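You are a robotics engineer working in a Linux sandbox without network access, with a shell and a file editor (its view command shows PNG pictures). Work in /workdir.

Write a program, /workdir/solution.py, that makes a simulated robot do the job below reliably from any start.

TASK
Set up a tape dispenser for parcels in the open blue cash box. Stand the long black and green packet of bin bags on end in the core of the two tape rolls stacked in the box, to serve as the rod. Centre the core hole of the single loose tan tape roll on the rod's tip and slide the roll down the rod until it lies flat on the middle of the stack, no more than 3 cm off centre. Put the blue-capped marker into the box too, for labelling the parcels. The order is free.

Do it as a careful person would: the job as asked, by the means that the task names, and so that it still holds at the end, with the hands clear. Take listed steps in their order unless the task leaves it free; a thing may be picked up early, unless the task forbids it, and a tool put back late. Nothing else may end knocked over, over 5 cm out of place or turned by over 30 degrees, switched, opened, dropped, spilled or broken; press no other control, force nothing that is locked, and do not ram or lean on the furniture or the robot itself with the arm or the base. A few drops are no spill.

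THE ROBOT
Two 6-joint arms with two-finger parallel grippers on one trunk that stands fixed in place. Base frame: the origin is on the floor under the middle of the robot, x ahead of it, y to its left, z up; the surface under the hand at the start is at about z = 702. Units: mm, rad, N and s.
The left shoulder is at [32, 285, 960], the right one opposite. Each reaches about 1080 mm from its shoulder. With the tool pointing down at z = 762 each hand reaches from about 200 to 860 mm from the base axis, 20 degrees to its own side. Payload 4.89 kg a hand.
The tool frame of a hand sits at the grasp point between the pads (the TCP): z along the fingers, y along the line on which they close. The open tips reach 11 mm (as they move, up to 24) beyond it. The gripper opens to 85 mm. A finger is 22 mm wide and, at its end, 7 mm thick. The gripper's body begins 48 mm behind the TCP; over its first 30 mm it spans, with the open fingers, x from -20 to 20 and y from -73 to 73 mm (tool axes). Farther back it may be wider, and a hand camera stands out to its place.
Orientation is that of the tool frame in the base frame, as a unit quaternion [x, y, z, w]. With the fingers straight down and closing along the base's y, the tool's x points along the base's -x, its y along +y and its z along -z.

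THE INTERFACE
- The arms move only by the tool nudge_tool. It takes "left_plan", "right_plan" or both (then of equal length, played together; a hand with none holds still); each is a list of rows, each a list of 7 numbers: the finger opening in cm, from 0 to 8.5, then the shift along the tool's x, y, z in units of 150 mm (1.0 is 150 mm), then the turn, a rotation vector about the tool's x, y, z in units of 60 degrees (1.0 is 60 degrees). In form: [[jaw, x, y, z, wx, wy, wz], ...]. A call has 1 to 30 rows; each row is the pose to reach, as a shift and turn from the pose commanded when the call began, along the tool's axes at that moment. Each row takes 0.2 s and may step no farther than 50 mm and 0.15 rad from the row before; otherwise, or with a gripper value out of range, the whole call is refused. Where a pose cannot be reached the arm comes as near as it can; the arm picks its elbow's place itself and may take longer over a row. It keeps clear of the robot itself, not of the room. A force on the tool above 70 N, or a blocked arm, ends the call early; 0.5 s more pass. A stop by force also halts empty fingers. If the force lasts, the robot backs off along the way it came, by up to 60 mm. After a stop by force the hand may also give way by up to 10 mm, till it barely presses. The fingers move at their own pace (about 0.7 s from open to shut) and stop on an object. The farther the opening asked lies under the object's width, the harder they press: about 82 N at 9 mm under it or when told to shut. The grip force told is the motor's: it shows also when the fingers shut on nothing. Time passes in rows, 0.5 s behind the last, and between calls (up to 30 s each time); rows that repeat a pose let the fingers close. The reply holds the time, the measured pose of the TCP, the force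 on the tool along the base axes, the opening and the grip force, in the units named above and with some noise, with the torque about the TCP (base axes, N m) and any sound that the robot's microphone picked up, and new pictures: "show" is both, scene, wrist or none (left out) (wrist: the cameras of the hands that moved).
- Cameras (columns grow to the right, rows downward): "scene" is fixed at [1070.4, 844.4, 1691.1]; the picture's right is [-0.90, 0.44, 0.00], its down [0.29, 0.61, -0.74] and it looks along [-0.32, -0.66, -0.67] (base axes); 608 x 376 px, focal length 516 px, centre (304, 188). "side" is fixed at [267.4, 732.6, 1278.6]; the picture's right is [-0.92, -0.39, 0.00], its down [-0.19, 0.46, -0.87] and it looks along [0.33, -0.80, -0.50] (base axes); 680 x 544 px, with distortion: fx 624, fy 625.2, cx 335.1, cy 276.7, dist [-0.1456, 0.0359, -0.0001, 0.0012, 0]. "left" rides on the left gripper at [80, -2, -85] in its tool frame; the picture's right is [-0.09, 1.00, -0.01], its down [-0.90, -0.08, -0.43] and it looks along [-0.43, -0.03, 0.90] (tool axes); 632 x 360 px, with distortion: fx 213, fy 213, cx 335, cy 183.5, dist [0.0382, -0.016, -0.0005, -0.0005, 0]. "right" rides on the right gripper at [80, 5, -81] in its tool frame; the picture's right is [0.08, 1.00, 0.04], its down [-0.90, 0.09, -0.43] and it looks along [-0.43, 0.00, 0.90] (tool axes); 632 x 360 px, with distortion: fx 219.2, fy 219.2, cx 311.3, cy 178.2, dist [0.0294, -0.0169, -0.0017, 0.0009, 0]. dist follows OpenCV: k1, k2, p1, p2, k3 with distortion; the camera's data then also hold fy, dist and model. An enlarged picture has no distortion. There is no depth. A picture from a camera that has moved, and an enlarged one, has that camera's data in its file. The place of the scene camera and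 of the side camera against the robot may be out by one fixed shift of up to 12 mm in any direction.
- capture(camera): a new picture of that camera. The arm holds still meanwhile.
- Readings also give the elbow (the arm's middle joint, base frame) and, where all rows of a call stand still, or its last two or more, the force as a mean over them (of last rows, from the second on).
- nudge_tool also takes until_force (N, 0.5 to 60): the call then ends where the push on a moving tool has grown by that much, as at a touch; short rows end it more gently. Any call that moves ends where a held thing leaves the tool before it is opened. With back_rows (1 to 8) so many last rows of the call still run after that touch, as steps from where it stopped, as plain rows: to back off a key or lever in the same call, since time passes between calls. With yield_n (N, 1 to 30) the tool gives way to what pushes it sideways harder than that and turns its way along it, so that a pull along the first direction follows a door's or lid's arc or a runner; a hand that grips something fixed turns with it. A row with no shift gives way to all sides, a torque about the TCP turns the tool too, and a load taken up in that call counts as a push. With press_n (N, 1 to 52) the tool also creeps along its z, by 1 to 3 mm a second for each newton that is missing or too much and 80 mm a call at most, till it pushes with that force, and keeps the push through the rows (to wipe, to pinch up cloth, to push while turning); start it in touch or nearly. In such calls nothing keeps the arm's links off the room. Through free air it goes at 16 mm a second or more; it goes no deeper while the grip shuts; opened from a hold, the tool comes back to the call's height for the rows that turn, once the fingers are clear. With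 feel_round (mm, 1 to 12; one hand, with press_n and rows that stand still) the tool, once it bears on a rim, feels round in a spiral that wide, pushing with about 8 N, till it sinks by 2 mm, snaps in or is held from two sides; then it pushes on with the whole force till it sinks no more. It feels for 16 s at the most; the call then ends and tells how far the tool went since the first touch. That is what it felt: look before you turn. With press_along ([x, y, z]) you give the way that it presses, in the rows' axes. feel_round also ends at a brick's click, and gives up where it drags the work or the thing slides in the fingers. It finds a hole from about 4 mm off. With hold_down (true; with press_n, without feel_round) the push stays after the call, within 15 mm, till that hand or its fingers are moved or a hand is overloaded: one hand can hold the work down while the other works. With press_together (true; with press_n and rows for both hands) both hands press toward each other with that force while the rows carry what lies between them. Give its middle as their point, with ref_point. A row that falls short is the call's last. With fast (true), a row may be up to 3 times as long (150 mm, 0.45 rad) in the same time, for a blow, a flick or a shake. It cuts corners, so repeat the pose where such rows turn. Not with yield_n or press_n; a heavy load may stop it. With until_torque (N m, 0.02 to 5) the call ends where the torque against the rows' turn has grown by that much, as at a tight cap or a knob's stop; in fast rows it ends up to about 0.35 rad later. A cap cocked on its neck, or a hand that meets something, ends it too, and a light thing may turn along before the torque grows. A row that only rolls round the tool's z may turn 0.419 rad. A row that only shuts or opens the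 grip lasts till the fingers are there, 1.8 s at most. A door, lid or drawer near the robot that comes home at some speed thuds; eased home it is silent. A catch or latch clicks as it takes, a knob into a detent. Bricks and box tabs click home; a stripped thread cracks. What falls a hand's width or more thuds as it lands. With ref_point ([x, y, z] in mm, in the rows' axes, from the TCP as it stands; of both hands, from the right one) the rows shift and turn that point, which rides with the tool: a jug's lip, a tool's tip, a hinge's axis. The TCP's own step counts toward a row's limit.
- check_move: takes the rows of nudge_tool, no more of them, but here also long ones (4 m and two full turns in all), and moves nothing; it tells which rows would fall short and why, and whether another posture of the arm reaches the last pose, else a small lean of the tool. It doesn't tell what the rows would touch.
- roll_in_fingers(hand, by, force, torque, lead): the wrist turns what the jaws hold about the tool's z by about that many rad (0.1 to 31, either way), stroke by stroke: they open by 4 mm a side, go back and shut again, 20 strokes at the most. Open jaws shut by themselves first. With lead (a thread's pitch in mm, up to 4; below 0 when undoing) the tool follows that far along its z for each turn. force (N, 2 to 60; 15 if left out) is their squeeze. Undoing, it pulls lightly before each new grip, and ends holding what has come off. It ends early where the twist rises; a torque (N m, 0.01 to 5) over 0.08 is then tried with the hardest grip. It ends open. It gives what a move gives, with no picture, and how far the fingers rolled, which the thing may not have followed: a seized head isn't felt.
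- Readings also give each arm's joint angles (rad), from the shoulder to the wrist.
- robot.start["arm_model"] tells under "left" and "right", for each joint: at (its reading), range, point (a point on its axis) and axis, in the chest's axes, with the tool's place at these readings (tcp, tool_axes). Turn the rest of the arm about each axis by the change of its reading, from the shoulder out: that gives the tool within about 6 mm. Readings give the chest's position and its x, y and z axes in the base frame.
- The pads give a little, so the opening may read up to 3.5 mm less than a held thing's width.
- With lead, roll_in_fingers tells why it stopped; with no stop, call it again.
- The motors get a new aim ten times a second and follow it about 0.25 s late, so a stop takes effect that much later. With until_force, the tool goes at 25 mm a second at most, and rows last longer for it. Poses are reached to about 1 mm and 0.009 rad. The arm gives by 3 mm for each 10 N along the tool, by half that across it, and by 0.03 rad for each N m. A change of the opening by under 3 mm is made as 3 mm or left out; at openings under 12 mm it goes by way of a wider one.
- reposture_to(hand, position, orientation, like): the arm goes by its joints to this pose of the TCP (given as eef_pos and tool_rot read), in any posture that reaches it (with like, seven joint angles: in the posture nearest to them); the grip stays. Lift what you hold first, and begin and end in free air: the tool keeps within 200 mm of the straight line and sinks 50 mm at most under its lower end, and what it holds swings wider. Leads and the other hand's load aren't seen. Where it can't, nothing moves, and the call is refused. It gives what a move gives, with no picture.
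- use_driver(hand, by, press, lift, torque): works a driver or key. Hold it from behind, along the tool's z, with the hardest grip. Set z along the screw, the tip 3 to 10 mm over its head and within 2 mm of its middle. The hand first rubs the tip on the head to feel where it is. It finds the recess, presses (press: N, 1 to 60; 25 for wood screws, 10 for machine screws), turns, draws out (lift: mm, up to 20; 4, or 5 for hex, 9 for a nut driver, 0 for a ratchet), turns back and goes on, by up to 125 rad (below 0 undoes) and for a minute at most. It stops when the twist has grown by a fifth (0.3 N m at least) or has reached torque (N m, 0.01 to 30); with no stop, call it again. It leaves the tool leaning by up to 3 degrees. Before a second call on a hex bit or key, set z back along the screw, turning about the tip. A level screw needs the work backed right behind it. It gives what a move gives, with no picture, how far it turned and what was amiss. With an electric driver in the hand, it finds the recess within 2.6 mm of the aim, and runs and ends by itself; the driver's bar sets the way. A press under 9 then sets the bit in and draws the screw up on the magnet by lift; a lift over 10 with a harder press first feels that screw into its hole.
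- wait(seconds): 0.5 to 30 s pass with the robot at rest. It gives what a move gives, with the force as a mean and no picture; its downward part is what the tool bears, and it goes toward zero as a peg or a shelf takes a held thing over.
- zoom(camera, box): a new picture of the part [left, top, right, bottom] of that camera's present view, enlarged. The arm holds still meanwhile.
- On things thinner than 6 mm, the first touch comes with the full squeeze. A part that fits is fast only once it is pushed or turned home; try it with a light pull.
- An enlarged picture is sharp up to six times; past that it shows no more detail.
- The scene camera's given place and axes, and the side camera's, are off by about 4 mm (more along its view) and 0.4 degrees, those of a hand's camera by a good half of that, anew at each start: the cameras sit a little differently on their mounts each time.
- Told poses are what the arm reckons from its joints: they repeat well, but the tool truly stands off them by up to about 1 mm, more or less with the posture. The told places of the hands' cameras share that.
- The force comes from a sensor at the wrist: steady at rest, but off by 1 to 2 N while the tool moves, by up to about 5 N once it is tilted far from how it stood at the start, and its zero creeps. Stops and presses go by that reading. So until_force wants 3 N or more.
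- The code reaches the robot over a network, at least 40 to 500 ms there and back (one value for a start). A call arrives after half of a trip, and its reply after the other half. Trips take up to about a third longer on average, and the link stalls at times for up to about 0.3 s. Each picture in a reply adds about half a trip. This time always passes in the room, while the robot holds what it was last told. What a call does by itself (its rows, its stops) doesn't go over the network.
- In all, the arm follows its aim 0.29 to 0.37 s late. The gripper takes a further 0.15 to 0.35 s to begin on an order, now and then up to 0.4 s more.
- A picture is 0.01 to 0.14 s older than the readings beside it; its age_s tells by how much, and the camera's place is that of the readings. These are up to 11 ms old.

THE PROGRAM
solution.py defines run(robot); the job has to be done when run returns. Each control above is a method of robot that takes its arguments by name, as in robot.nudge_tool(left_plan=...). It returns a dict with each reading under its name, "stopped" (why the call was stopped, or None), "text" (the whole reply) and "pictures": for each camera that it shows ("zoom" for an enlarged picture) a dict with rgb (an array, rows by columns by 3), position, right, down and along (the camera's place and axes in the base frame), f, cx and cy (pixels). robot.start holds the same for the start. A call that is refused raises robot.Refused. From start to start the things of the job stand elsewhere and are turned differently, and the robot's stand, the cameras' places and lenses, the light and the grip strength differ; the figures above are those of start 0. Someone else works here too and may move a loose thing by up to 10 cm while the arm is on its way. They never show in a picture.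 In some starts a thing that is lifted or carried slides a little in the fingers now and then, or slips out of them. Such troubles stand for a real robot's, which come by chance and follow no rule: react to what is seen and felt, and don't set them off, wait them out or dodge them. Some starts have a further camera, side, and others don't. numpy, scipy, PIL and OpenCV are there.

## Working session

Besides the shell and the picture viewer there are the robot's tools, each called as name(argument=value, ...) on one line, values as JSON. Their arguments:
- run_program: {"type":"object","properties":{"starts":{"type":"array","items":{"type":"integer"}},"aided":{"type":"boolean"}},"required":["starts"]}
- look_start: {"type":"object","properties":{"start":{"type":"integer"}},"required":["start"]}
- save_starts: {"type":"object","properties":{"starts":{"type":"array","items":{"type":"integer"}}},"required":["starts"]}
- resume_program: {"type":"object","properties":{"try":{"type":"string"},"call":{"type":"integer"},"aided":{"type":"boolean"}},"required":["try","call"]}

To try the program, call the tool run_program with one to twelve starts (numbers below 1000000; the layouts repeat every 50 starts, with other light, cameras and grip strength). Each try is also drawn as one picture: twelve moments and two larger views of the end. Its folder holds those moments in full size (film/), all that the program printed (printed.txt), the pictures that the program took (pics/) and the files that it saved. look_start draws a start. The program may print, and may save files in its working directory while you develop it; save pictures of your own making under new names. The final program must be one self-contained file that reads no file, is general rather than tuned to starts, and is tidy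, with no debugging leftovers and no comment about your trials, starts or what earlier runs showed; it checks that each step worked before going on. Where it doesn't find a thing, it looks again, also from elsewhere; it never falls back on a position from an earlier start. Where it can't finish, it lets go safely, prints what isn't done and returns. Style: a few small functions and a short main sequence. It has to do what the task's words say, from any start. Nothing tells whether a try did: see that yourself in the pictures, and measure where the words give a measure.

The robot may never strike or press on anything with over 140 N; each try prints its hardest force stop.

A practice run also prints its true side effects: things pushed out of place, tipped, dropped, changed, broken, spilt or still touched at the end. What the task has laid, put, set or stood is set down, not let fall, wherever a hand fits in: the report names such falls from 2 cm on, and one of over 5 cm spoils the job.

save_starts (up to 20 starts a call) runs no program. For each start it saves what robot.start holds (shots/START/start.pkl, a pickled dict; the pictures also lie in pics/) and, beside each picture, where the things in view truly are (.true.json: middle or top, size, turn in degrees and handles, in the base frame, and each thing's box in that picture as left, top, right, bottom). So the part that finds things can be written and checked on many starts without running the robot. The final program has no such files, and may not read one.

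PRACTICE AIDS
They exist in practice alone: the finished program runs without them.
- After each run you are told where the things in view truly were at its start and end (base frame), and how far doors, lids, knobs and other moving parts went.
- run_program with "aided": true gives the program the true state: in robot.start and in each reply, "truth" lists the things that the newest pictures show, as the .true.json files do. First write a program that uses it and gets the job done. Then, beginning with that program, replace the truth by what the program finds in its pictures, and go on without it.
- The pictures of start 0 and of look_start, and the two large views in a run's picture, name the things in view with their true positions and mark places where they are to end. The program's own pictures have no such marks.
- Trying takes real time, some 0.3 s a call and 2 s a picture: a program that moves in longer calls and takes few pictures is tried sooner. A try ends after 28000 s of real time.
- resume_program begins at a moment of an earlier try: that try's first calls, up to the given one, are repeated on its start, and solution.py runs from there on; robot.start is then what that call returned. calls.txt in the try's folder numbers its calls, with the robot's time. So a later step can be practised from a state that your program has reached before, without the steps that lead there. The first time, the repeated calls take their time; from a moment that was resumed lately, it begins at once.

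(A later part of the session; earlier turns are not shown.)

run_program(starts=[79,80,81,82,83,84,85,86,87,88,89,59], aided=true)

```text
start 79: the program ran to its end; ended at 435 s after 245 calls; force stops 0; side effects: none; picture: runs/029_start79/film.png
truly, at the start (base frame, mm): roll of bin bags middle [656.0, -196.0, 729.0], turned 98.0 degrees; cash box middle [670.0, 145.0, 730.0], turned -90.0 degrees; spare roll of tape middle [781.0, -419.0, 733.0], turned -43.0 degrees; spare roll of tape middle [678.0, 145.0, 794.0], turned 90.0 degrees; marker pen middle [669.0, 320.0, 711.0], turned -90.0 degrees; cash box's lid middle [790.0, 146.0, 828.0], turned to 105.0 degrees (shut 0.0, open 105.0); stapler arm middle [666.0, 450.0, 744.0], turned to -0.0 degrees (shut 0.0, open 9.0); marker's cap middle [669.0, 373.0, 711.0], turned -90.0 degrees; roll of packing tape middle [678.0, 145.0, 736.0], turned 90.0 degrees; cash box's key middle [595.0, 138.0, 734.0], turned to -0.0 degrees (shut 0.0, open 90.0); stapler middle [667.0, 450.0, 720.0], turned 154.0 degrees
truly, at the end (base frame, mm): roll of bin bags middle [689.0, 153.0, 794.0], turned 30.0 degrees; cash box middle [670.0, 145.0, 730.0], turned -90.0 degrees; spare roll of tape middle [688.0, 156.0, 852.0], turned -43.0 degrees; spare roll of tape middle [683.0, 150.0, 794.0], turned 89.0 degrees; marker pen middle [672.0, 211.0, 713.0], turned 89.0 degrees; cash box's lid middle [790.0, 146.0, 828.0], turned to 105.0 degrees (shut 0.0, open 105.0); roll of packing tape middle [678.0, 145.0, 736.0], turned 90.0 degrees; cash box's key middle [595.0, 138.0, 734.0], turned to -0.0 degrees (shut 0.0, open 90.0); marker's cap middle [619.0, 211.0, 713.0], turned 89.0 degrees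; stapler arm middle [666.0, 450.0, 744.0], turned to -0.0 degrees (shut 0.0, open 9.0); stapler middle [667.0, 450.0, 720.0], turned 154.0 degrees
truly, parts that move: cash box's lid turns from 0 (shut) to 105 (open) degrees: 105 at the start, 105 to 105 on the way, 105 at the end; stapler arm turns from 0 (shut) to 9 (open) degrees: -0 at the start, -0 to -0 on the way, -0 at the end; cash box's key turns from 0 (shut) to 90 (open) degrees: -0 at the start, -0 to -0 on the way, -0 at the end
Setback: the marker has been moved
Setback: the marker had to be brought into the open first
Setback: the packet has been moved
Setback: the load slipped out of the fingers
Setback: the load slipped out of the fingers

start 80: the program ran to its end; ended at 267 s after 153 calls; force stops 0; side effects: none; picture: runs/029_start80/film.png
truly, at the start (base frame, mm): roll of bin bags middle [563.0, -228.0, 724.0], turned -139.0 degrees; cash box middle [669.0, 54.0, 726.0], turned -96.0 degrees; spare roll of tape middle [504.0, -490.0, 728.0], turned -85.0 degrees; spare roll of tape middle [678.0, 53.0, 788.0], turned 84.0 degrees; marker pen middle [682.0, 225.0, 705.0], turned -140.0 degrees; marker's cap middle [647.0, 268.0, 705.0], turned -140.0 degrees; stapler arm middle [674.0, 370.0, 738.0], turned to -0.0 degrees (shut 0.0, open 9.0); cash box's key middle [591.0, 55.0, 730.0], turned to -0.0 degrees (shut 0.0, open 90.0); stapler middle [675.0, 371.0, 714.0], turned -155.0 degrees; cash box's lid middle [794.0, 41.0, 828.0], turned to 105.0 degrees (shut 0.0, open 105.0); roll of packing tape middle [678.0, 53.0, 731.0], turned 84.0 degrees
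truly, at the end (base frame, mm): roll of bin bags middle [688.0, 53.0, 794.0], turned 178.0 degrees; cash box middle [669.0, 54.0, 726.0], turned -96.0 degrees; spare roll of tape middle [684.0, 51.0, 846.0], turned -87.0 degrees; spare roll of tape middle [680.0, 53.0, 788.0], turned 84.0 degrees; marker pen middle [681.0, 119.0, 708.0], turned -96.0 degrees; cash box's lid middle [794.0, 41.0, 828.0], turned to 105.0 degrees (shut 0.0, open 105.0); roll of packing tape middle [678.0, 53.0, 730.0], turned 84.0 degrees; cash box's key middle [591.0, 55.0, 730.0], turned to -0.0 degrees (shut 0.0, open 90.0); marker's cap middle [626.0, 124.0, 708.0], turned -96.0 degrees; stapler arm middle [674.0, 370.0, 738.0], turned to -0.0 degrees (shut 0.0, open 9.0); striped scarf middle [1036.0, -357.0, 844.0], its own corners [[876.0, -345.0, 818.0], [970.0, -211.0, 808.0], [970.0, -210.0, 824.0], [872.0, -344.0, 839.0]], 26% lying open; stapler middle [675.0, 371.0, 714.0], turned -155.0 degrees; folded pyjama trousers middle [1018.0, -374.0, 803.0]; clear plastic bag middle [1043.0, -382.0, 790.0]; folded vest middle [1046.0, -377.0, 829.0]
truly, parts that move: stapler arm turns from 0 (shut) to 9 (open) degrees: -0 at the start, -0 to -0 on the way, -0 at the end; cash box's key turns from 0 (shut) to 90 (open) degrees: -0 at the start, -0 to -0 on the way, -0 at the end; cash box's lid turns from 0 (shut) to 105 (open) degrees: 105 at the start, 105 to 105 on the way, 105 at the end
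Setback: the load slipped out of the fingers

start 81: the program ran to its end; ended at 247 s after 165 calls; force stops 0; side effects: spare tape tipped; picture: runs/029_start81/film.png
truly, at the start (base frame, mm): roll of bin bags middle [691.0, -184.0, 734.0], turned -33.0 degrees; cash box middle [627.0, 212.0, 735.0], turned -89.0 degrees; spare roll of tape middle [505.0, -195.0, 737.0], turned -33.0 degrees; spare roll of tape middle [636.0, 212.0, 798.0], turned 91.0 degrees; marker pen middle [620.0, 385.0, 715.0], turned -44.0 degrees; cash box's key middle [549.0, 203.0, 739.0], turned to -0.0 degrees (shut 0.0, open 90.0); cash box's lid middle [752.0, 214.0, 837.0], turned to 105.0 degrees (shut 0.0, open 105.0); marker's cap middle [580.0, 423.0, 715.0], turned -44.0 degrees; stapler arm middle [562.0, 516.0, 750.0], turned to -0.0 degrees (shut 0.0, open 9.0); roll of packing tape middle [635.0, 212.0, 740.0], turned 91.0 degrees; stapler middle [563.0, 517.0, 724.0], turned -138.0 degrees
truly, at the end (base frame, mm): roll of bin bags middle [645.0, 211.0, 803.0], turned -2.0 degrees; cash box middle [627.0, 212.0, 735.0], turned -89.0 degrees; spare roll of tape middle [718.0, -70.0, 758.0], turned -123.0 degrees; spare roll of tape middle [638.0, 212.0, 798.0], turned 91.0 degrees; marker pen middle [632.0, 279.0, 717.0], turned 90.0 degrees; striped scarf middle [1041.0, -152.0, 853.0], its own corners [[880.0, -159.0, 827.0], [957.0, -15.0, 818.0], [957.0, -14.0, 834.0], [876.0, -159.0, 849.0]], 26% lying open; folded pyjama trousers middle [1024.0, -171.0, 813.0]; stapler arm middle [562.0, 516.0, 750.0], turned to -0.0 degrees (shut 0.0, open 9.0); clear plastic bag middle [1050.0, -176.0, 799.0]; folded joggers middle [1033.0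, -168.0, 783.0]; cash box's lid middle [752.0, 214.0, 837.0], turned to 105.0 degrees (shut 0.0, open 105.0); folded jumper middle [1030.0, -181.0, 755.0]; stapler middle [563.0, 517.0, 724.0], turned -138.0 degrees; folded pyjama top middle [1034.0, -174.0, 724.0]; marker's cap middle [577.0, 279.0, 718.0], turned 90.0 degrees; roll of packing tape middle [636.0, 212.0, 740.0], turned 91.0 degrees
truly, parts that move: cash box's key turns from 0 (shut) to 90 (open) degrees: -0 at the start, -0 to -0 on the way, -0 at the end; cash box's lid turns from 0 (shut) to 105 (open) degrees: 105 at the start, 105 to 105 on the way, 105 at the end; stapler arm turns from 0 (shut) to 9 (open) degrees: -0 at the start, -0 to -0 on the way, -0 at the end
Setback: the load slipped out of the fingers
Giving up: the roll is nowhere to be seen
Not done: the roll does not lie on the stack.

start 82: the program ran to its end; ended at 288 s after 171 calls; force stops 0; side effects: spare tape tipped; picture: runs/029_start82/film.png
truly, at the start (base frame, mm): roll of bin bags middle [691.0, -95.0, 728.0], turned 21.0 degrees; cash box middle [654.0, 202.0, 729.0], turned -90.0 degrees; spare roll of tape middle [542.0, -247.0, 731.0], turned -41.0 degrees; spare roll of tape middle [663.0, 202.0, 792.0], turned 90.0 degrees; marker pen middle [650.0, 376.0, 709.0], turned -45.0 degrees; cash box's lid middle [780.0, 203.0, 831.0], turned to 105.0 degrees (shut 0.0, open 105.0); stapler arm middle [577.0, 513.0, 742.0], turned to -0.0 degrees (shut 0.0, open 9.0); marker's cap middle [611.0, 414.0, 709.0], turned -45.0 degrees; stapler middle [578.0, 513.0, 718.0], turned 179.0 degrees; roll of packing tape middle [663.0, 202.0, 734.0], turned 90.0 degrees; cash box's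 key middle [576.0, 195.0, 734.0], turned to -0.0 degrees (shut 0.0, open 90.0)
truly, at the end (base frame, mm): roll of bin bags middle [646.0, 172.0, 782.0], turned -122.0 degrees; cash box middle [654.0, 202.0, 729.0], turned -90.0 degrees; spare roll of tape middle [542.0, -247.0, 731.0], turned -41.0 degrees; spare roll of tape middle [635.0, 149.0, 795.0], turned 87.0 degrees; marker pen middle [659.0, 266.0, 712.0], turned -89.0 degrees; cash box's lid middle [780.0, 203.0, 831.0], turned to 105.0 degrees (shut 0.0, open 105.0); roll of packing tape middle [656.0, 188.0, 738.0], turned 89.0 degrees; cash box's key middle [576.0, 195.0, 734.0], turned to -0.0 degrees (shut 0.0, open 90.0); striped scarf middle [1062.0, -168.0, 848.0], its own corners [[902.0, -173.0, 822.0], [981.0, -31.0, 812.0], [980.0, -29.0, 828.0], [897.0, -173.0, 843.0]], 26% lying open; folded vest middle [1073.0, -187.0, 833.0]; folded pyjama trousers middle [1045.0, -188.0, 807.0]; marker's cap middle [604.0, 266.0, 712.0], turned -89.0 degrees; clear plastic bag middle [1071.0, -193.0, 793.0]; folded joggers middle [1054.0, -184.0, 777.0]; folded jumper middle [1051.0, -198.0, 749.0]
truly, parts that move: cash box's lid turns from 0 (shut) to 105 (open) degrees: 105 at the start, 105 to 105 on the way, 105 at the end; stapler arm turns from 0 (shut) to 9 (open) degrees: -0 at the start, -0 to -0 on the way, -0 at the end; cash box's key turns from 0 (shut) to 90 (open) degrees: -0 at the start, -0 to -0 on the way, -0 at the end
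Setback: the load slipped out of the fingers
Setback: the load slipped out of the fingers
Giving up: the stack is nowhere to be seen
Not done: the packet does not stand in the stack, and the roll is not on it.

start 83: the program ran to its end; ended at 341 s after 216 calls; force stops 0; side effects: none; picture: runs/029_start83/film.png
truly, at the start (base frame, mm): roll of bin bags middle [592.0, -68.0, 727.0], turned -117.0 degrees; cash box middle [698.0, 230.0, 729.0], turned -84.0 degrees; spare roll of tape middle [844.0, -225.0, 731.0], turned -155.0 degrees; spare roll of tape middle [706.0, 231.0, 792.0], turned 96.0 degrees; marker pen middle [677.0, 402.0, 708.0], turned -39.0 degrees; stapler arm middle [649.0, 547.0, 744.0], turned to -0.0 degrees (shut 0.0, open 9.0); marker's cap middle [634.0, 437.0, 709.0], turned -39.0 degrees; cash box's lid middle [823.0, 242.0, 831.0], turned to 105.0 degrees (shut 0.0, open 105.0); stapler middle [651.0, 548.0, 718.0], turned -142.0 degrees; cash box's key middle [620.0, 215.0, 733.0], turned to -0.0 degrees (shut 0.0, open 90.0); roll of packing tape middle [706.0, 231.0, 734.0], turned 96.0 degrees
truly, at the end (base frame, mm): roll of bin bags middle [716.0, 229.0, 797.0], turned -178.0 degrees; cash box middle [698.0, 230.0, 729.0], turned -84.0 degrees; spare roll of tape middle [714.0, 229.0, 850.0], turned -147.0 degrees; spare roll of tape middle [709.0, 230.0, 792.0], turned 96.0 degrees; marker pen middle [693.0, 293.0, 711.0], turned -83.0 degrees; cash box's lid middle [823.0, 242.0, 831.0], turned to 105.0 degrees (shut 0.0, open 105.0); roll of packing tape middle [706.0, 231.0, 734.0], turned 96.0 degrees; cash box's key middle [620.0, 215.0, 733.0], turned to -0.0 degrees (shut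 0.0, open 90.0); marker's cap middle [638.0, 287.0, 711.0], turned -83.0 degrees; stapler arm middle [649.0, 547.0, 744.0], turned to -0.0 degrees (shut 0.0, open 9.0); stapler middle [651.0, 548.0, 718.0], turned -142.0 degrees
truly, parts that move: stapler arm turns from 0 (shut) to 9 (open) degrees: -0 at the start, -0 to -0 on the way, -0 at the end; cash box's lid turns from 0 (shut) to 105 (open) degrees: 105 at the start, 105 to 105 on the way, 105 at the end; cash box's key turns from 0 (shut) to 90 (open) degrees: -0 at the start, -0 to -0 on the way, -0 at the end
Setback: the load slipped out of the fingers
Setback: the load slipped out of the fingers
Setback: the load slipped out of the fingers

start 84: the program ran to its end; ended at 226 s after 153 calls; force stops 0; side effects: none; picture: runs/029_start84/film.png
truly, at the start (base frame, mm): roll of bin bags middle [630.0, -197.0, 736.0], turned -143.0 degrees; cash box middle [681.0, 141.0, 737.0], turned -94.0 degrees; spare roll of tape middle [749.0, -513.0, 739.0], turned -96.0 degrees; spare roll of tape middle [690.0, 140.0, 800.0], turned 87.0 degrees; marker pen middle [687.0, 313.0, 717.0], turned -50.0 degrees; cash box's lid middle [807.0, 133.0, 841.0], turned to 105.0 degrees (shut 0.0, open 105.0); marker's cap middle [650.0, 355.0, 717.0], turned -50.0 degrees; cash box's key middle [601.0, 139.0, 742.0], turned to -0.0 degrees (shut 0.0, open 90.0); roll of packing tape middle [689.0, 140.0, 742.0], turned 86.0 degrees; stapler arm middle [736.0, 470.0, 749.0], turned to -0.0 degrees (shut 0.0, open 9.0); stapler middle [738.0, 471.0, 725.0], turned -150.0 degrees; striped scarf middle [1063.0, -256.0, 855.0], its own corners [[903.0, -250.0, 829.0], [991.0, -113.0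, 820.0], [991.0, -111.0, 835.0], [899.0, -249.0, 851.0]], 26% lying open
truly, at the end (base frame, mm): roll of bin bags middle [699.0, 141.0, 806.0], turned 178.0 degrees; cash box middle [681.0, 141.0, 737.0], turned -94.0 degrees; spare roll of tape middle [696.0, 142.0, 858.0], turned -94.0 degrees; spare roll of tape middle [693.0, 141.0, 800.0], turned 86.0 degrees; marker pen middle [693.0, 207.0, 719.0], turned 85.0 degrees; cash box's lid middle [807.0, 133.0, 841.0], turned to 105.0 degrees (shut 0.0, open 105.0); roll of packing tape middle [689.0, 140.0, 742.0], turned 86.0 degrees; cash box's key middle [601.0, 139.0, 742.0], turned to -0.0 degrees (shut 0.0, open 90.0); marker's cap middle [637.0, 211.0, 720.0], turned 85.0 degrees; stapler arm middle [736.0, 470.0, 749.0], turned to -0.0 degrees (shut 0.0, open 9.0); stapler middle [738.0, 471.0, 725.0], turned -150.0 degrees; striped scarf middle [1063.0, -256.0, 855.0], its own corners [[903.0, -250.0, 829.0], [991.0, -113.0, 820.0], [991.0, -111.0, 835.0], [899.0, -249.0, 851.0]], 26% lying open; folded pyjama trousers middle [1045.0, -274.0, 815.0]
truly, parts that move: cash box's lid turns from 0 (shut) to 105 (open) degrees: 105 at the start, 105 to 105 on the way, 105 at the end; cash box's key turns from 0 (shut) to 90 (open) degrees: -0 at the start, -0 to -0 on the way, -0 at the end; stapler arm turns from 0 (shut) to 9 (open) degrees: -0 at the start, -0 to -0 on the way, -0 at the end
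Setback: the load slipped out of the fingers

start 85: the program ran to its end; ended at 210 s after 130 calls; force stops 0; side effects: none; picture: runs/029_start85/film.png
truly, at the start (base frame, mm): roll of bin bags middle [631.0, -211.0, 719.0], turned 46.0 degrees; cash box middle [675.0, 186.0, 720.0], turned -90.0 degrees; spare roll of tape middle [768.0, -520.0, 723.0], turned 178.0 degrees; spare roll of tape middle [684.0, 186.0, 784.0], turned 90.0 degrees; marker pen middle [675.0, 364.0, 700.0], turned 22.0 degrees; cash box's lid middle [798.0, 186.0, 820.0], turned to 105.0 degrees (shut 0.0, open 105.0); cash box's key middle [599.0, 180.0, 725.0], turned to -0.0 degrees (shut 0.0, open 90.0); roll of packing tape middle [684.0, 186.0, 726.0], turned 90.0 degrees; marker's cap middle [653.0, 414.0, 700.0], turned 22.0 degrees; stapler arm middle [673.0, 506.0, 732.0], turned to -0.0 degrees (shut 0.0, open 9.0); stapler middle [674.0, 505.0, 709.0], turned 140.0 degrees; striped scarf middle [1081.0, -186.0, 839.0], its own corners [[921.0, -190.0, 813.0], [1001.0, -48.0, 804.0], [1000.0, -46.0, 819.0], [916.0, -190.0, 835.0]], 26% lying open; folded pyjama trousers middle [1064.0, -206.0, 799.0]; folded vest middle [1092.0, -205.0, 824.0]; clear plastic bag middle [1090.0, -211.0, 785.0]; folded joggers middle [1073.0, -202.0, 769.0]
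truly, at the end (base frame, mm): roll of bin bags middle [693.0, 188.0, 787.0], turned 1.0 degrees; cash box middle [675.0, 186.0, 720.0], turned -90.0 degrees; spare roll of tape middle [689.0, 187.0, 842.0], turned 178.0 degrees; spare roll of tape middle [685.0, 186.0, 784.0], turned 90.0 degrees; marker pen middle [676.0, 250.0, 703.0], turned 89.0 degrees; cash box's lid middle [798.0, 186.0, 820.0], turned to 105.0 degrees (shut 0.0, open 105.0); roll of packing tape middle [684.0, 186.0, 726.0], turned 90.0 degrees; cash box's key middle [599.0, 180.0, 725.0], turned to -0.0 degrees (shut 0.0, open 90.0); marker's cap middle [622.0, 251.0, 703.0], turned 89.0 degrees; stapler arm middle [673.0, 506.0, 732.0], turned to -0.0 degrees (shut 0.0, open 9.0); stapler middle [674.0, 505.0, 709.0], turned 140.0 degrees
truly, parts that move: cash box's lid turns from 0 (shut) to 105 (open) degrees: 105 at the start, 105 to 105 on the way, 105 at the end; cash box's key turns from 0 (shut) to 90 (open) degrees: -0 at the start, -0 to -0 on the way, -0 at the end; stapler arm turns from 0 (shut) to 9 (open) degrees: -0 at the start, -0 to -0 on the way, -0 at the end

start 86: the program ran to its end; ended at 239 s after 152 calls; force stops 0; side effects: none; picture: runs/029_start86/film.png
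truly, at the start (base frame, mm): roll of bin bags middle [631.0, -129.0, 724.0], turned -171.0 degrees; cash box middle [683.0, 207.0, 726.0], turned -84.0 degrees; spare roll of tape middle [785.0, -221.0, 727.0], turned 109.0 degrees; spare roll of tape middle [692.0, 208.0, 788.0], turned 96.0 degrees; marker pen middle [661.0, 379.0, 705.0], turned -41.0 degrees; cash box's lid middle [809.0, 221.0, 829.0], turned to 105.0 degrees (shut 0.0, open 105.0); marker's cap middle [617.0, 414.0, 705.0], turned -41.0 degrees; stapler arm middle [658.0, 518.0, 741.0], turned to -0.0 degrees (shut 0.0, open 9.0); cash box's key middle [605.0, 192.0, 730.0], turned to -0.0 degrees (shut 0.0, open 90.0); roll of packing tape middle [692.0, 208.0, 730.0], turned 96.0 degrees; stapler middle [660.0, 518.0, 715.0], turned -176.0 degrees
truly, at the end (base frame, mm): roll of bin bags middle [701.0, 204.0, 794.0], turned 180.0 degrees; cash box middle [683.0, 207.0, 726.0], turned -84.0 degrees; spare roll of tape middle [697.0, 203.0, 846.0], turned 113.0 degrees; spare roll of tape middle [694.0, 208.0, 788.0], turned 96.0 degrees; marker pen middle [681.0, 268.0, 708.0], turned -84.0 degrees; cash box's lid middle [809.0, 221.0, 829.0], turned to 105.0 degrees (shut 0.0, open 105.0); roll of packing tape middle [692.0, 208.0, 730.0], turned 96.0 degrees; cash box's key middle [605.0, 192.0, 730.0], turned to -0.0 degrees (shut 0.0, open 90.0); marker's cap middle [626.0, 262.0, 708.0], turned -83.0 degrees; stapler arm middle [658.0, 518.0, 741.0], turned to -0.0 degrees (shut 0.0, open 9.0); stapler middle [660.0, 518.0, 715.0], turned -176.0 degrees
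truly, parts that move: cash box's lid turns from 0 (shut) to 105 (open) degrees: 105 at the start, 105 to 105 on the way, 105 at the end; stapler arm turns from 0 (shut) to 9 (open) degrees: -0 at the start, -0 to -0 on the way, -0 at the end; cash box's key turns from 0 (shut) to 90 (open) degrees: -0 at the start, -0 to -0 on the way, -0 at the end
Setback: the load slipped out of the fingers

start 87: the program ran to its end; ended at 282 s after 175 calls; force stops 0; side effects: none; picture: runs/029_start87/film.png
truly, at the start (base frame, mm): roll of bin bags middle [727.0, -282.0, 732.0], turned -97.0 degrees; cash box middle [632.0, 121.0, 734.0], turned -89.0 degrees; spare roll of tape middle [717.0, -543.0, 736.0], turned 154.0 degrees; spare roll of tape middle [641.0, 122.0, 797.0], turned 91.0 degrees; marker pen middle [625.0, 294.0, 713.0], turned -44.0 degrees; cash box's lid middle [758.0, 124.0, 837.0], turned to 105.0 degrees (shut 0.0, open 105.0); cash box's key middle [553.0, 113.0, 738.0], turned to -0.0 degrees (shut 0.0, open 90.0); roll of packing tape middle [641.0, 122.0, 739.0], turned 91.0 degrees; marker's cap middle [585.0, 333.0, 714.0], turned -44.0 degrees; striped scarf middle [1046.0, -242.0, 852.0], its own corners [[886.0, -250.0, 826.0], [963.0, -106.0, 816.0], [962.0, -104.0, 832.0], [881.0, -249.0, 847.0]], 26% lying open; stapler arm middle [583.0, 450.0, 748.0], turned to -0.0 degrees (shut 0.0, open 9.0); folded pyjama trousers middle [1029.0, -262.0, 811.0]; clear plastic bag middle [1055.0, -266.0, 798.0]; folded vest middle [1057.0, -260.0, 837.0]
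truly, at the end (base frame, mm): roll of bin bags middle [652.0, 122.0, 802.0], turned -177.0 degrees; cash box middle [632.0, 121.0, 734.0], turned -89.0 degrees; spare roll of tape middle [648.0, 121.0, 855.0], turned 154.0 degrees; spare roll of tape middle [645.0, 121.0, 797.0], turned 92.0 degrees; marker pen middle [634.0, 184.0, 716.0], turned -89.0 degrees; cash box's lid middle [758.0, 124.0, 837.0], turned to 105.0 degrees (shut 0.0, open 105.0); roll of packing tape middle [641.0, 122.0, 739.0], turned 91.0 degrees; cash box's key middle [553.0, 113.0, 738.0], turned to -0.0 degrees (shut 0.0, open 90.0); marker's cap middle [579.0, 184.0, 716.0], turned -89.0 degrees; stapler arm middle [583.0, 450.0, 748.0], turned to -0.0 degrees (shut 0.0, open 9.0)
truly, parts that move: cash box's lid turns from 0 (shut) to 105 (open) degrees: 105 at the start, 105 to 105 on the way, 105 at the end; cash box's key turns from 0 (shut) to 90 (open) degrees: -0 at the start, -0 to -0 on the way, -0 at the end; stapler arm turns from 0 (shut) to 9 (open) degrees: -0 at the start, -0 to -0 on the way, -0 at the end
Setback: the packet has been moved
Setback: the load slipped out of the fingers

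start 88: the program ran to its end; ended at 228 s after 150 calls; force stops 0; side effects: none; picture: runs/029_start88/film.png
truly, at the start (base frame, mm): roll of bin bags middle [727.0, -240.0, 732.0], turned -175.0 degrees; cash box middle [723.0, 140.0, 734.0], turned -93.0 degrees; spare roll of tape middle [704.0, -516.0, 736.0], turned -150.0 degrees; spare roll of tape middle [731.0, 139.0, 797.0], turned 87.0 degrees; marker pen middle [731.0, 318.0, 714.0], turned 20.0 degrees; cash box's lid middle [845.0, 134.0, 834.0], turned to 105.0 degrees (shut 0.0, open 105.0); roll of packing tape middle [731.0, 139.0, 739.0], turned 87.0 degrees; cash box's key middle [646.0, 137.0, 738.0], turned to -0.0 degrees (shut 0.0, open 90.0); marker's cap middle [712.0, 368.0, 714.0], turned 20.0 degrees; stapler arm middle [751.0, 438.0, 746.0], turned to -0.0 degrees (shut 0.0, open 9.0); stapler middle [752.0, 439.0, 723.0], turned -177.0 degrees
truly, at the end (base frame, mm): roll of bin bags middle [741.0, 138.0, 800.0], turned 177.0 degrees; cash box middle [723.0, 140.0, 734.0], turned -93.0 degrees; spare roll of tape middle [736.0, 136.0, 855.0], turned -146.0 degrees; spare roll of tape middle [734.0, 139.0, 797.0], turned 87.0 degrees; marker pen middle [728.0, 204.0, 716.0], turned 87.0 degrees; cash box's lid middle [845.0, 134.0, 834.0], turned to 105.0 degrees (shut 0.0, open 105.0); roll of packing tape middle [731.0, 139.0, 739.0], turned 87.0 degrees; cash box's key middle [646.0, 137.0, 738.0], turned to -0.0 degrees (shut 0.0, open 90.0); marker's cap middle [674.0, 207.0, 717.0], turned 86.0 degrees; stapler arm middle [751.0, 438.0, 746.0], turned to -0.0 degrees (shut 0.0, open 9.0); stapler middle [752.0, 439.0, 723.0], turned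 -177.0 degrees; striped scarf middle [1109.0, -252.0, 853.0], its own corners [[949.0, -248.0, 827.0], [1036.0, -110.0, 817.0], [1036.0, -108.0, 833.0], [945.0, -248.0, 848.0]], 26% lying open
truly, parts that move: cash box's lid turns from 0 (shut) to 105 (open) degrees: 105 at the start, 105 to 105 on the way, 105 at the end; cash box's key turns from 0 (shut) to 90 (open) degrees: -0 at the start, -0 to -0 on the way, -0 at the end; stapler arm turns from 0 (shut) to 9 (open) degrees: -0 at the start, -0 to -0 on the way, -0 at the end
Setback: the load slipped out of the fingers

start 89: the program ran to its end; ended at 303 s after 162 calls; force stops 0; side effects: none; picture: runs/029_start89/film.png
truly, at the start (base frame, mm): roll of bin bags middle [800.0, -186.0, 722.0], turned 81.0 degrees; cash box middle [657.0, 145.0, 723.0], turned -87.0 degrees; spare roll of tape middle [587.0, -234.0, 726.0], turned -128.0 degrees; spare roll of tape middle [666.0, 145.0, 786.0], turned 93.0 degrees; marker pen middle [647.0, 322.0, 703.0], turned 25.0 degrees; stapler arm middle [579.0, 486.0, 736.0], turned to -0.0 degrees (shut 0.0, open 9.0); marker's cap middle [624.0, 370.0, 703.0], turned 25.0 degrees; stapler middle [581.0, 487.0, 712.0], turned -163.0 degrees; cash box's lid middle [780.0, 152.0, 823.0], turned to 105.0 degrees (shut 0.0, open 105.0); roll of packing tape middle [666.0, 145.0, 728.0], turned 93.0 degrees; cash box's key middle [581.0, 134.0, 727.0], turned to -0.0 degrees (shut 0.0, open 90.0)
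truly, at the end (base frame, mm): roll of bin bags middle [674.0, 149.0, 789.0], turned 47.0 degrees; cash box middle [657.0, 145.0, 723.0], turned -87.0 degrees; spare roll of tape middle [668.0, 147.0, 844.0], turned -126.0 degrees; spare roll of tape middle [667.0, 146.0, 786.0], turned 93.0 degrees; marker pen middle [651.0, 206.0, 706.0], turned 93.0 degrees; cash box's lid middle [780.0, 152.0, 823.0], turned to 105.0 degrees (shut 0.0, open 105.0); roll of packing tape middle [666.0, 145.0, 728.0], turned 93.0 degrees; cash box's key middle [581.0, 134.0, 727.0], turned to -0.0 degrees (shut 0.0, open 90.0); marker's cap middle [598.0, 203.0, 706.0], turned 92.0 degrees
truly, parts that move: stapler arm turns from 0 (shut) to 9 (open) degrees: -0 at the start, -0 to -0 on the way, -0 at the end; cash box's lid turns from 0 (shut) to 105 (open) degrees: 105 at the start, 105 to 105 on the way, 105 at the end; cash box's key turns from 0 (shut) to 90 (open) degrees: -0 at the start, -0 to -0 on the way, -0 at the end
Setback: the load slipped out of the fingers

start 59: the program ran to its end; ended at 348 s after 194 calls; force stops 0; side effects: none; picture: runs/029_start59/film.png
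truly, at the start (base frame, mm): roll of bin bags middle [765.0, -65.0, 724.0], turned -173.0 degrees; cash box middle [666.0, 200.0, 725.0], turned -86.0 degrees; spare roll of tape middle [766.0, -228.0, 728.0], turned -157.0 degrees; spare roll of tape middle [675.0, 201.0, 789.0], turned 94.0 degrees; marker pen middle [653.0, 375.0, 705.0], turned 26.0 degrees; cash box's lid middle [787.0, 209.0, 824.0], turned to 105.0 degrees (shut 0.0, open 105.0); cash box's key middle [591.0, 188.0, 729.0], turned to -0.0 degrees (shut 0.0, open 90.0); roll of packing tape middle [674.0, 201.0, 731.0], turned 94.0 degrees; marker's cap middle [630.0, 423.0, 705.0], turned 26.0 degrees; stapler arm middle [647.0, 543.0, 743.0], turned to -0.0 degrees (shut 0.0, open 9.0); stapler middle [649.0, 543.0, 716.0], turned 169.0 degrees
truly, at the end (base frame, mm): roll of bin bags middle [681.0, 200.0, 791.0], turned 2.0 degrees; cash box middle [666.0, 201.0, 725.0], turned -86.0 degrees; spare roll of tape middle [677.0, 200.0, 847.0], turned 146.0 degrees; spare roll of tape middle [675.0, 201.0, 789.0], turned 94.0 degrees; marker pen middle [661.0, 265.0, 708.0], turned 93.0 degrees; cash box's lid middle [787.0, 210.0, 824.0], turned to 105.0 degrees (shut 0.0, open 105.0); roll of packing tape middle [674.0, 201.0, 731.0], turned 94.0 degrees; cash box's key middle [591.0, 189.0, 729.0], turned to -0.0 degrees (shut 0.0, open 90.0); marker's cap middle [607.0, 261.0, 708.0], turned 93.0 degrees; stapler arm middle [647.0, 543.0, 743.0], turned to -0.0 degrees (shut 0.0, open 9.0)
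truly, parts that move: cash box's lid turns from 0 (shut) to 105 (open) degrees: 105 at the start, 105 to 105 on the way, 105 at the end; cash box's key turns from 0 (shut) to 90 (open) degrees: -0 at the start, -0 to -0 on the way, -0 at the end; stapler arm turns from 0 (shut) to 9 (open) degrees: -0 at the start, -0 to -0 on the way, -0 at the end
Setback: the load slipped out of the fingers
Setback: the load slipped out of the fingers
```

```bash
cd /workdir && ls && ls runs | tail -20
```

```text
build.sh
cam.py
core.py
core_025.py
core_027.py
core_028.py
debug.py
ed.py
ev0.py
ev1.py
ev10.py
ev11.py
ev12.py
ev13.py
ev2.py
ev3.py
ev4.py
ev5.py
ev6.py
ev7.py
ev8.py
ev9.py
exp1.py
exp2.py
head.py
inj.py
job1.py
job2.py
lg.sh
mk1.sh
mkopt.py
mkopt2.py
my
p1_base.py
p2_vision.py
p3_arm.py
p4_job.py
pics
res.py
runs
sheet.py
shots
shots.py
show.py
slips.py
slips2.py
solution.py
start0
summ.py
truth.py
viz.py
028_start71
028_start72
028_start73
028_start74
028_start75
028_start76
028_start77
028_start78
029_start59
029_start79
029_start80
029_start81
029_start82
029_start83
029_start84
029_start85
029_start86
029_start87
029_start88
029_start89
```

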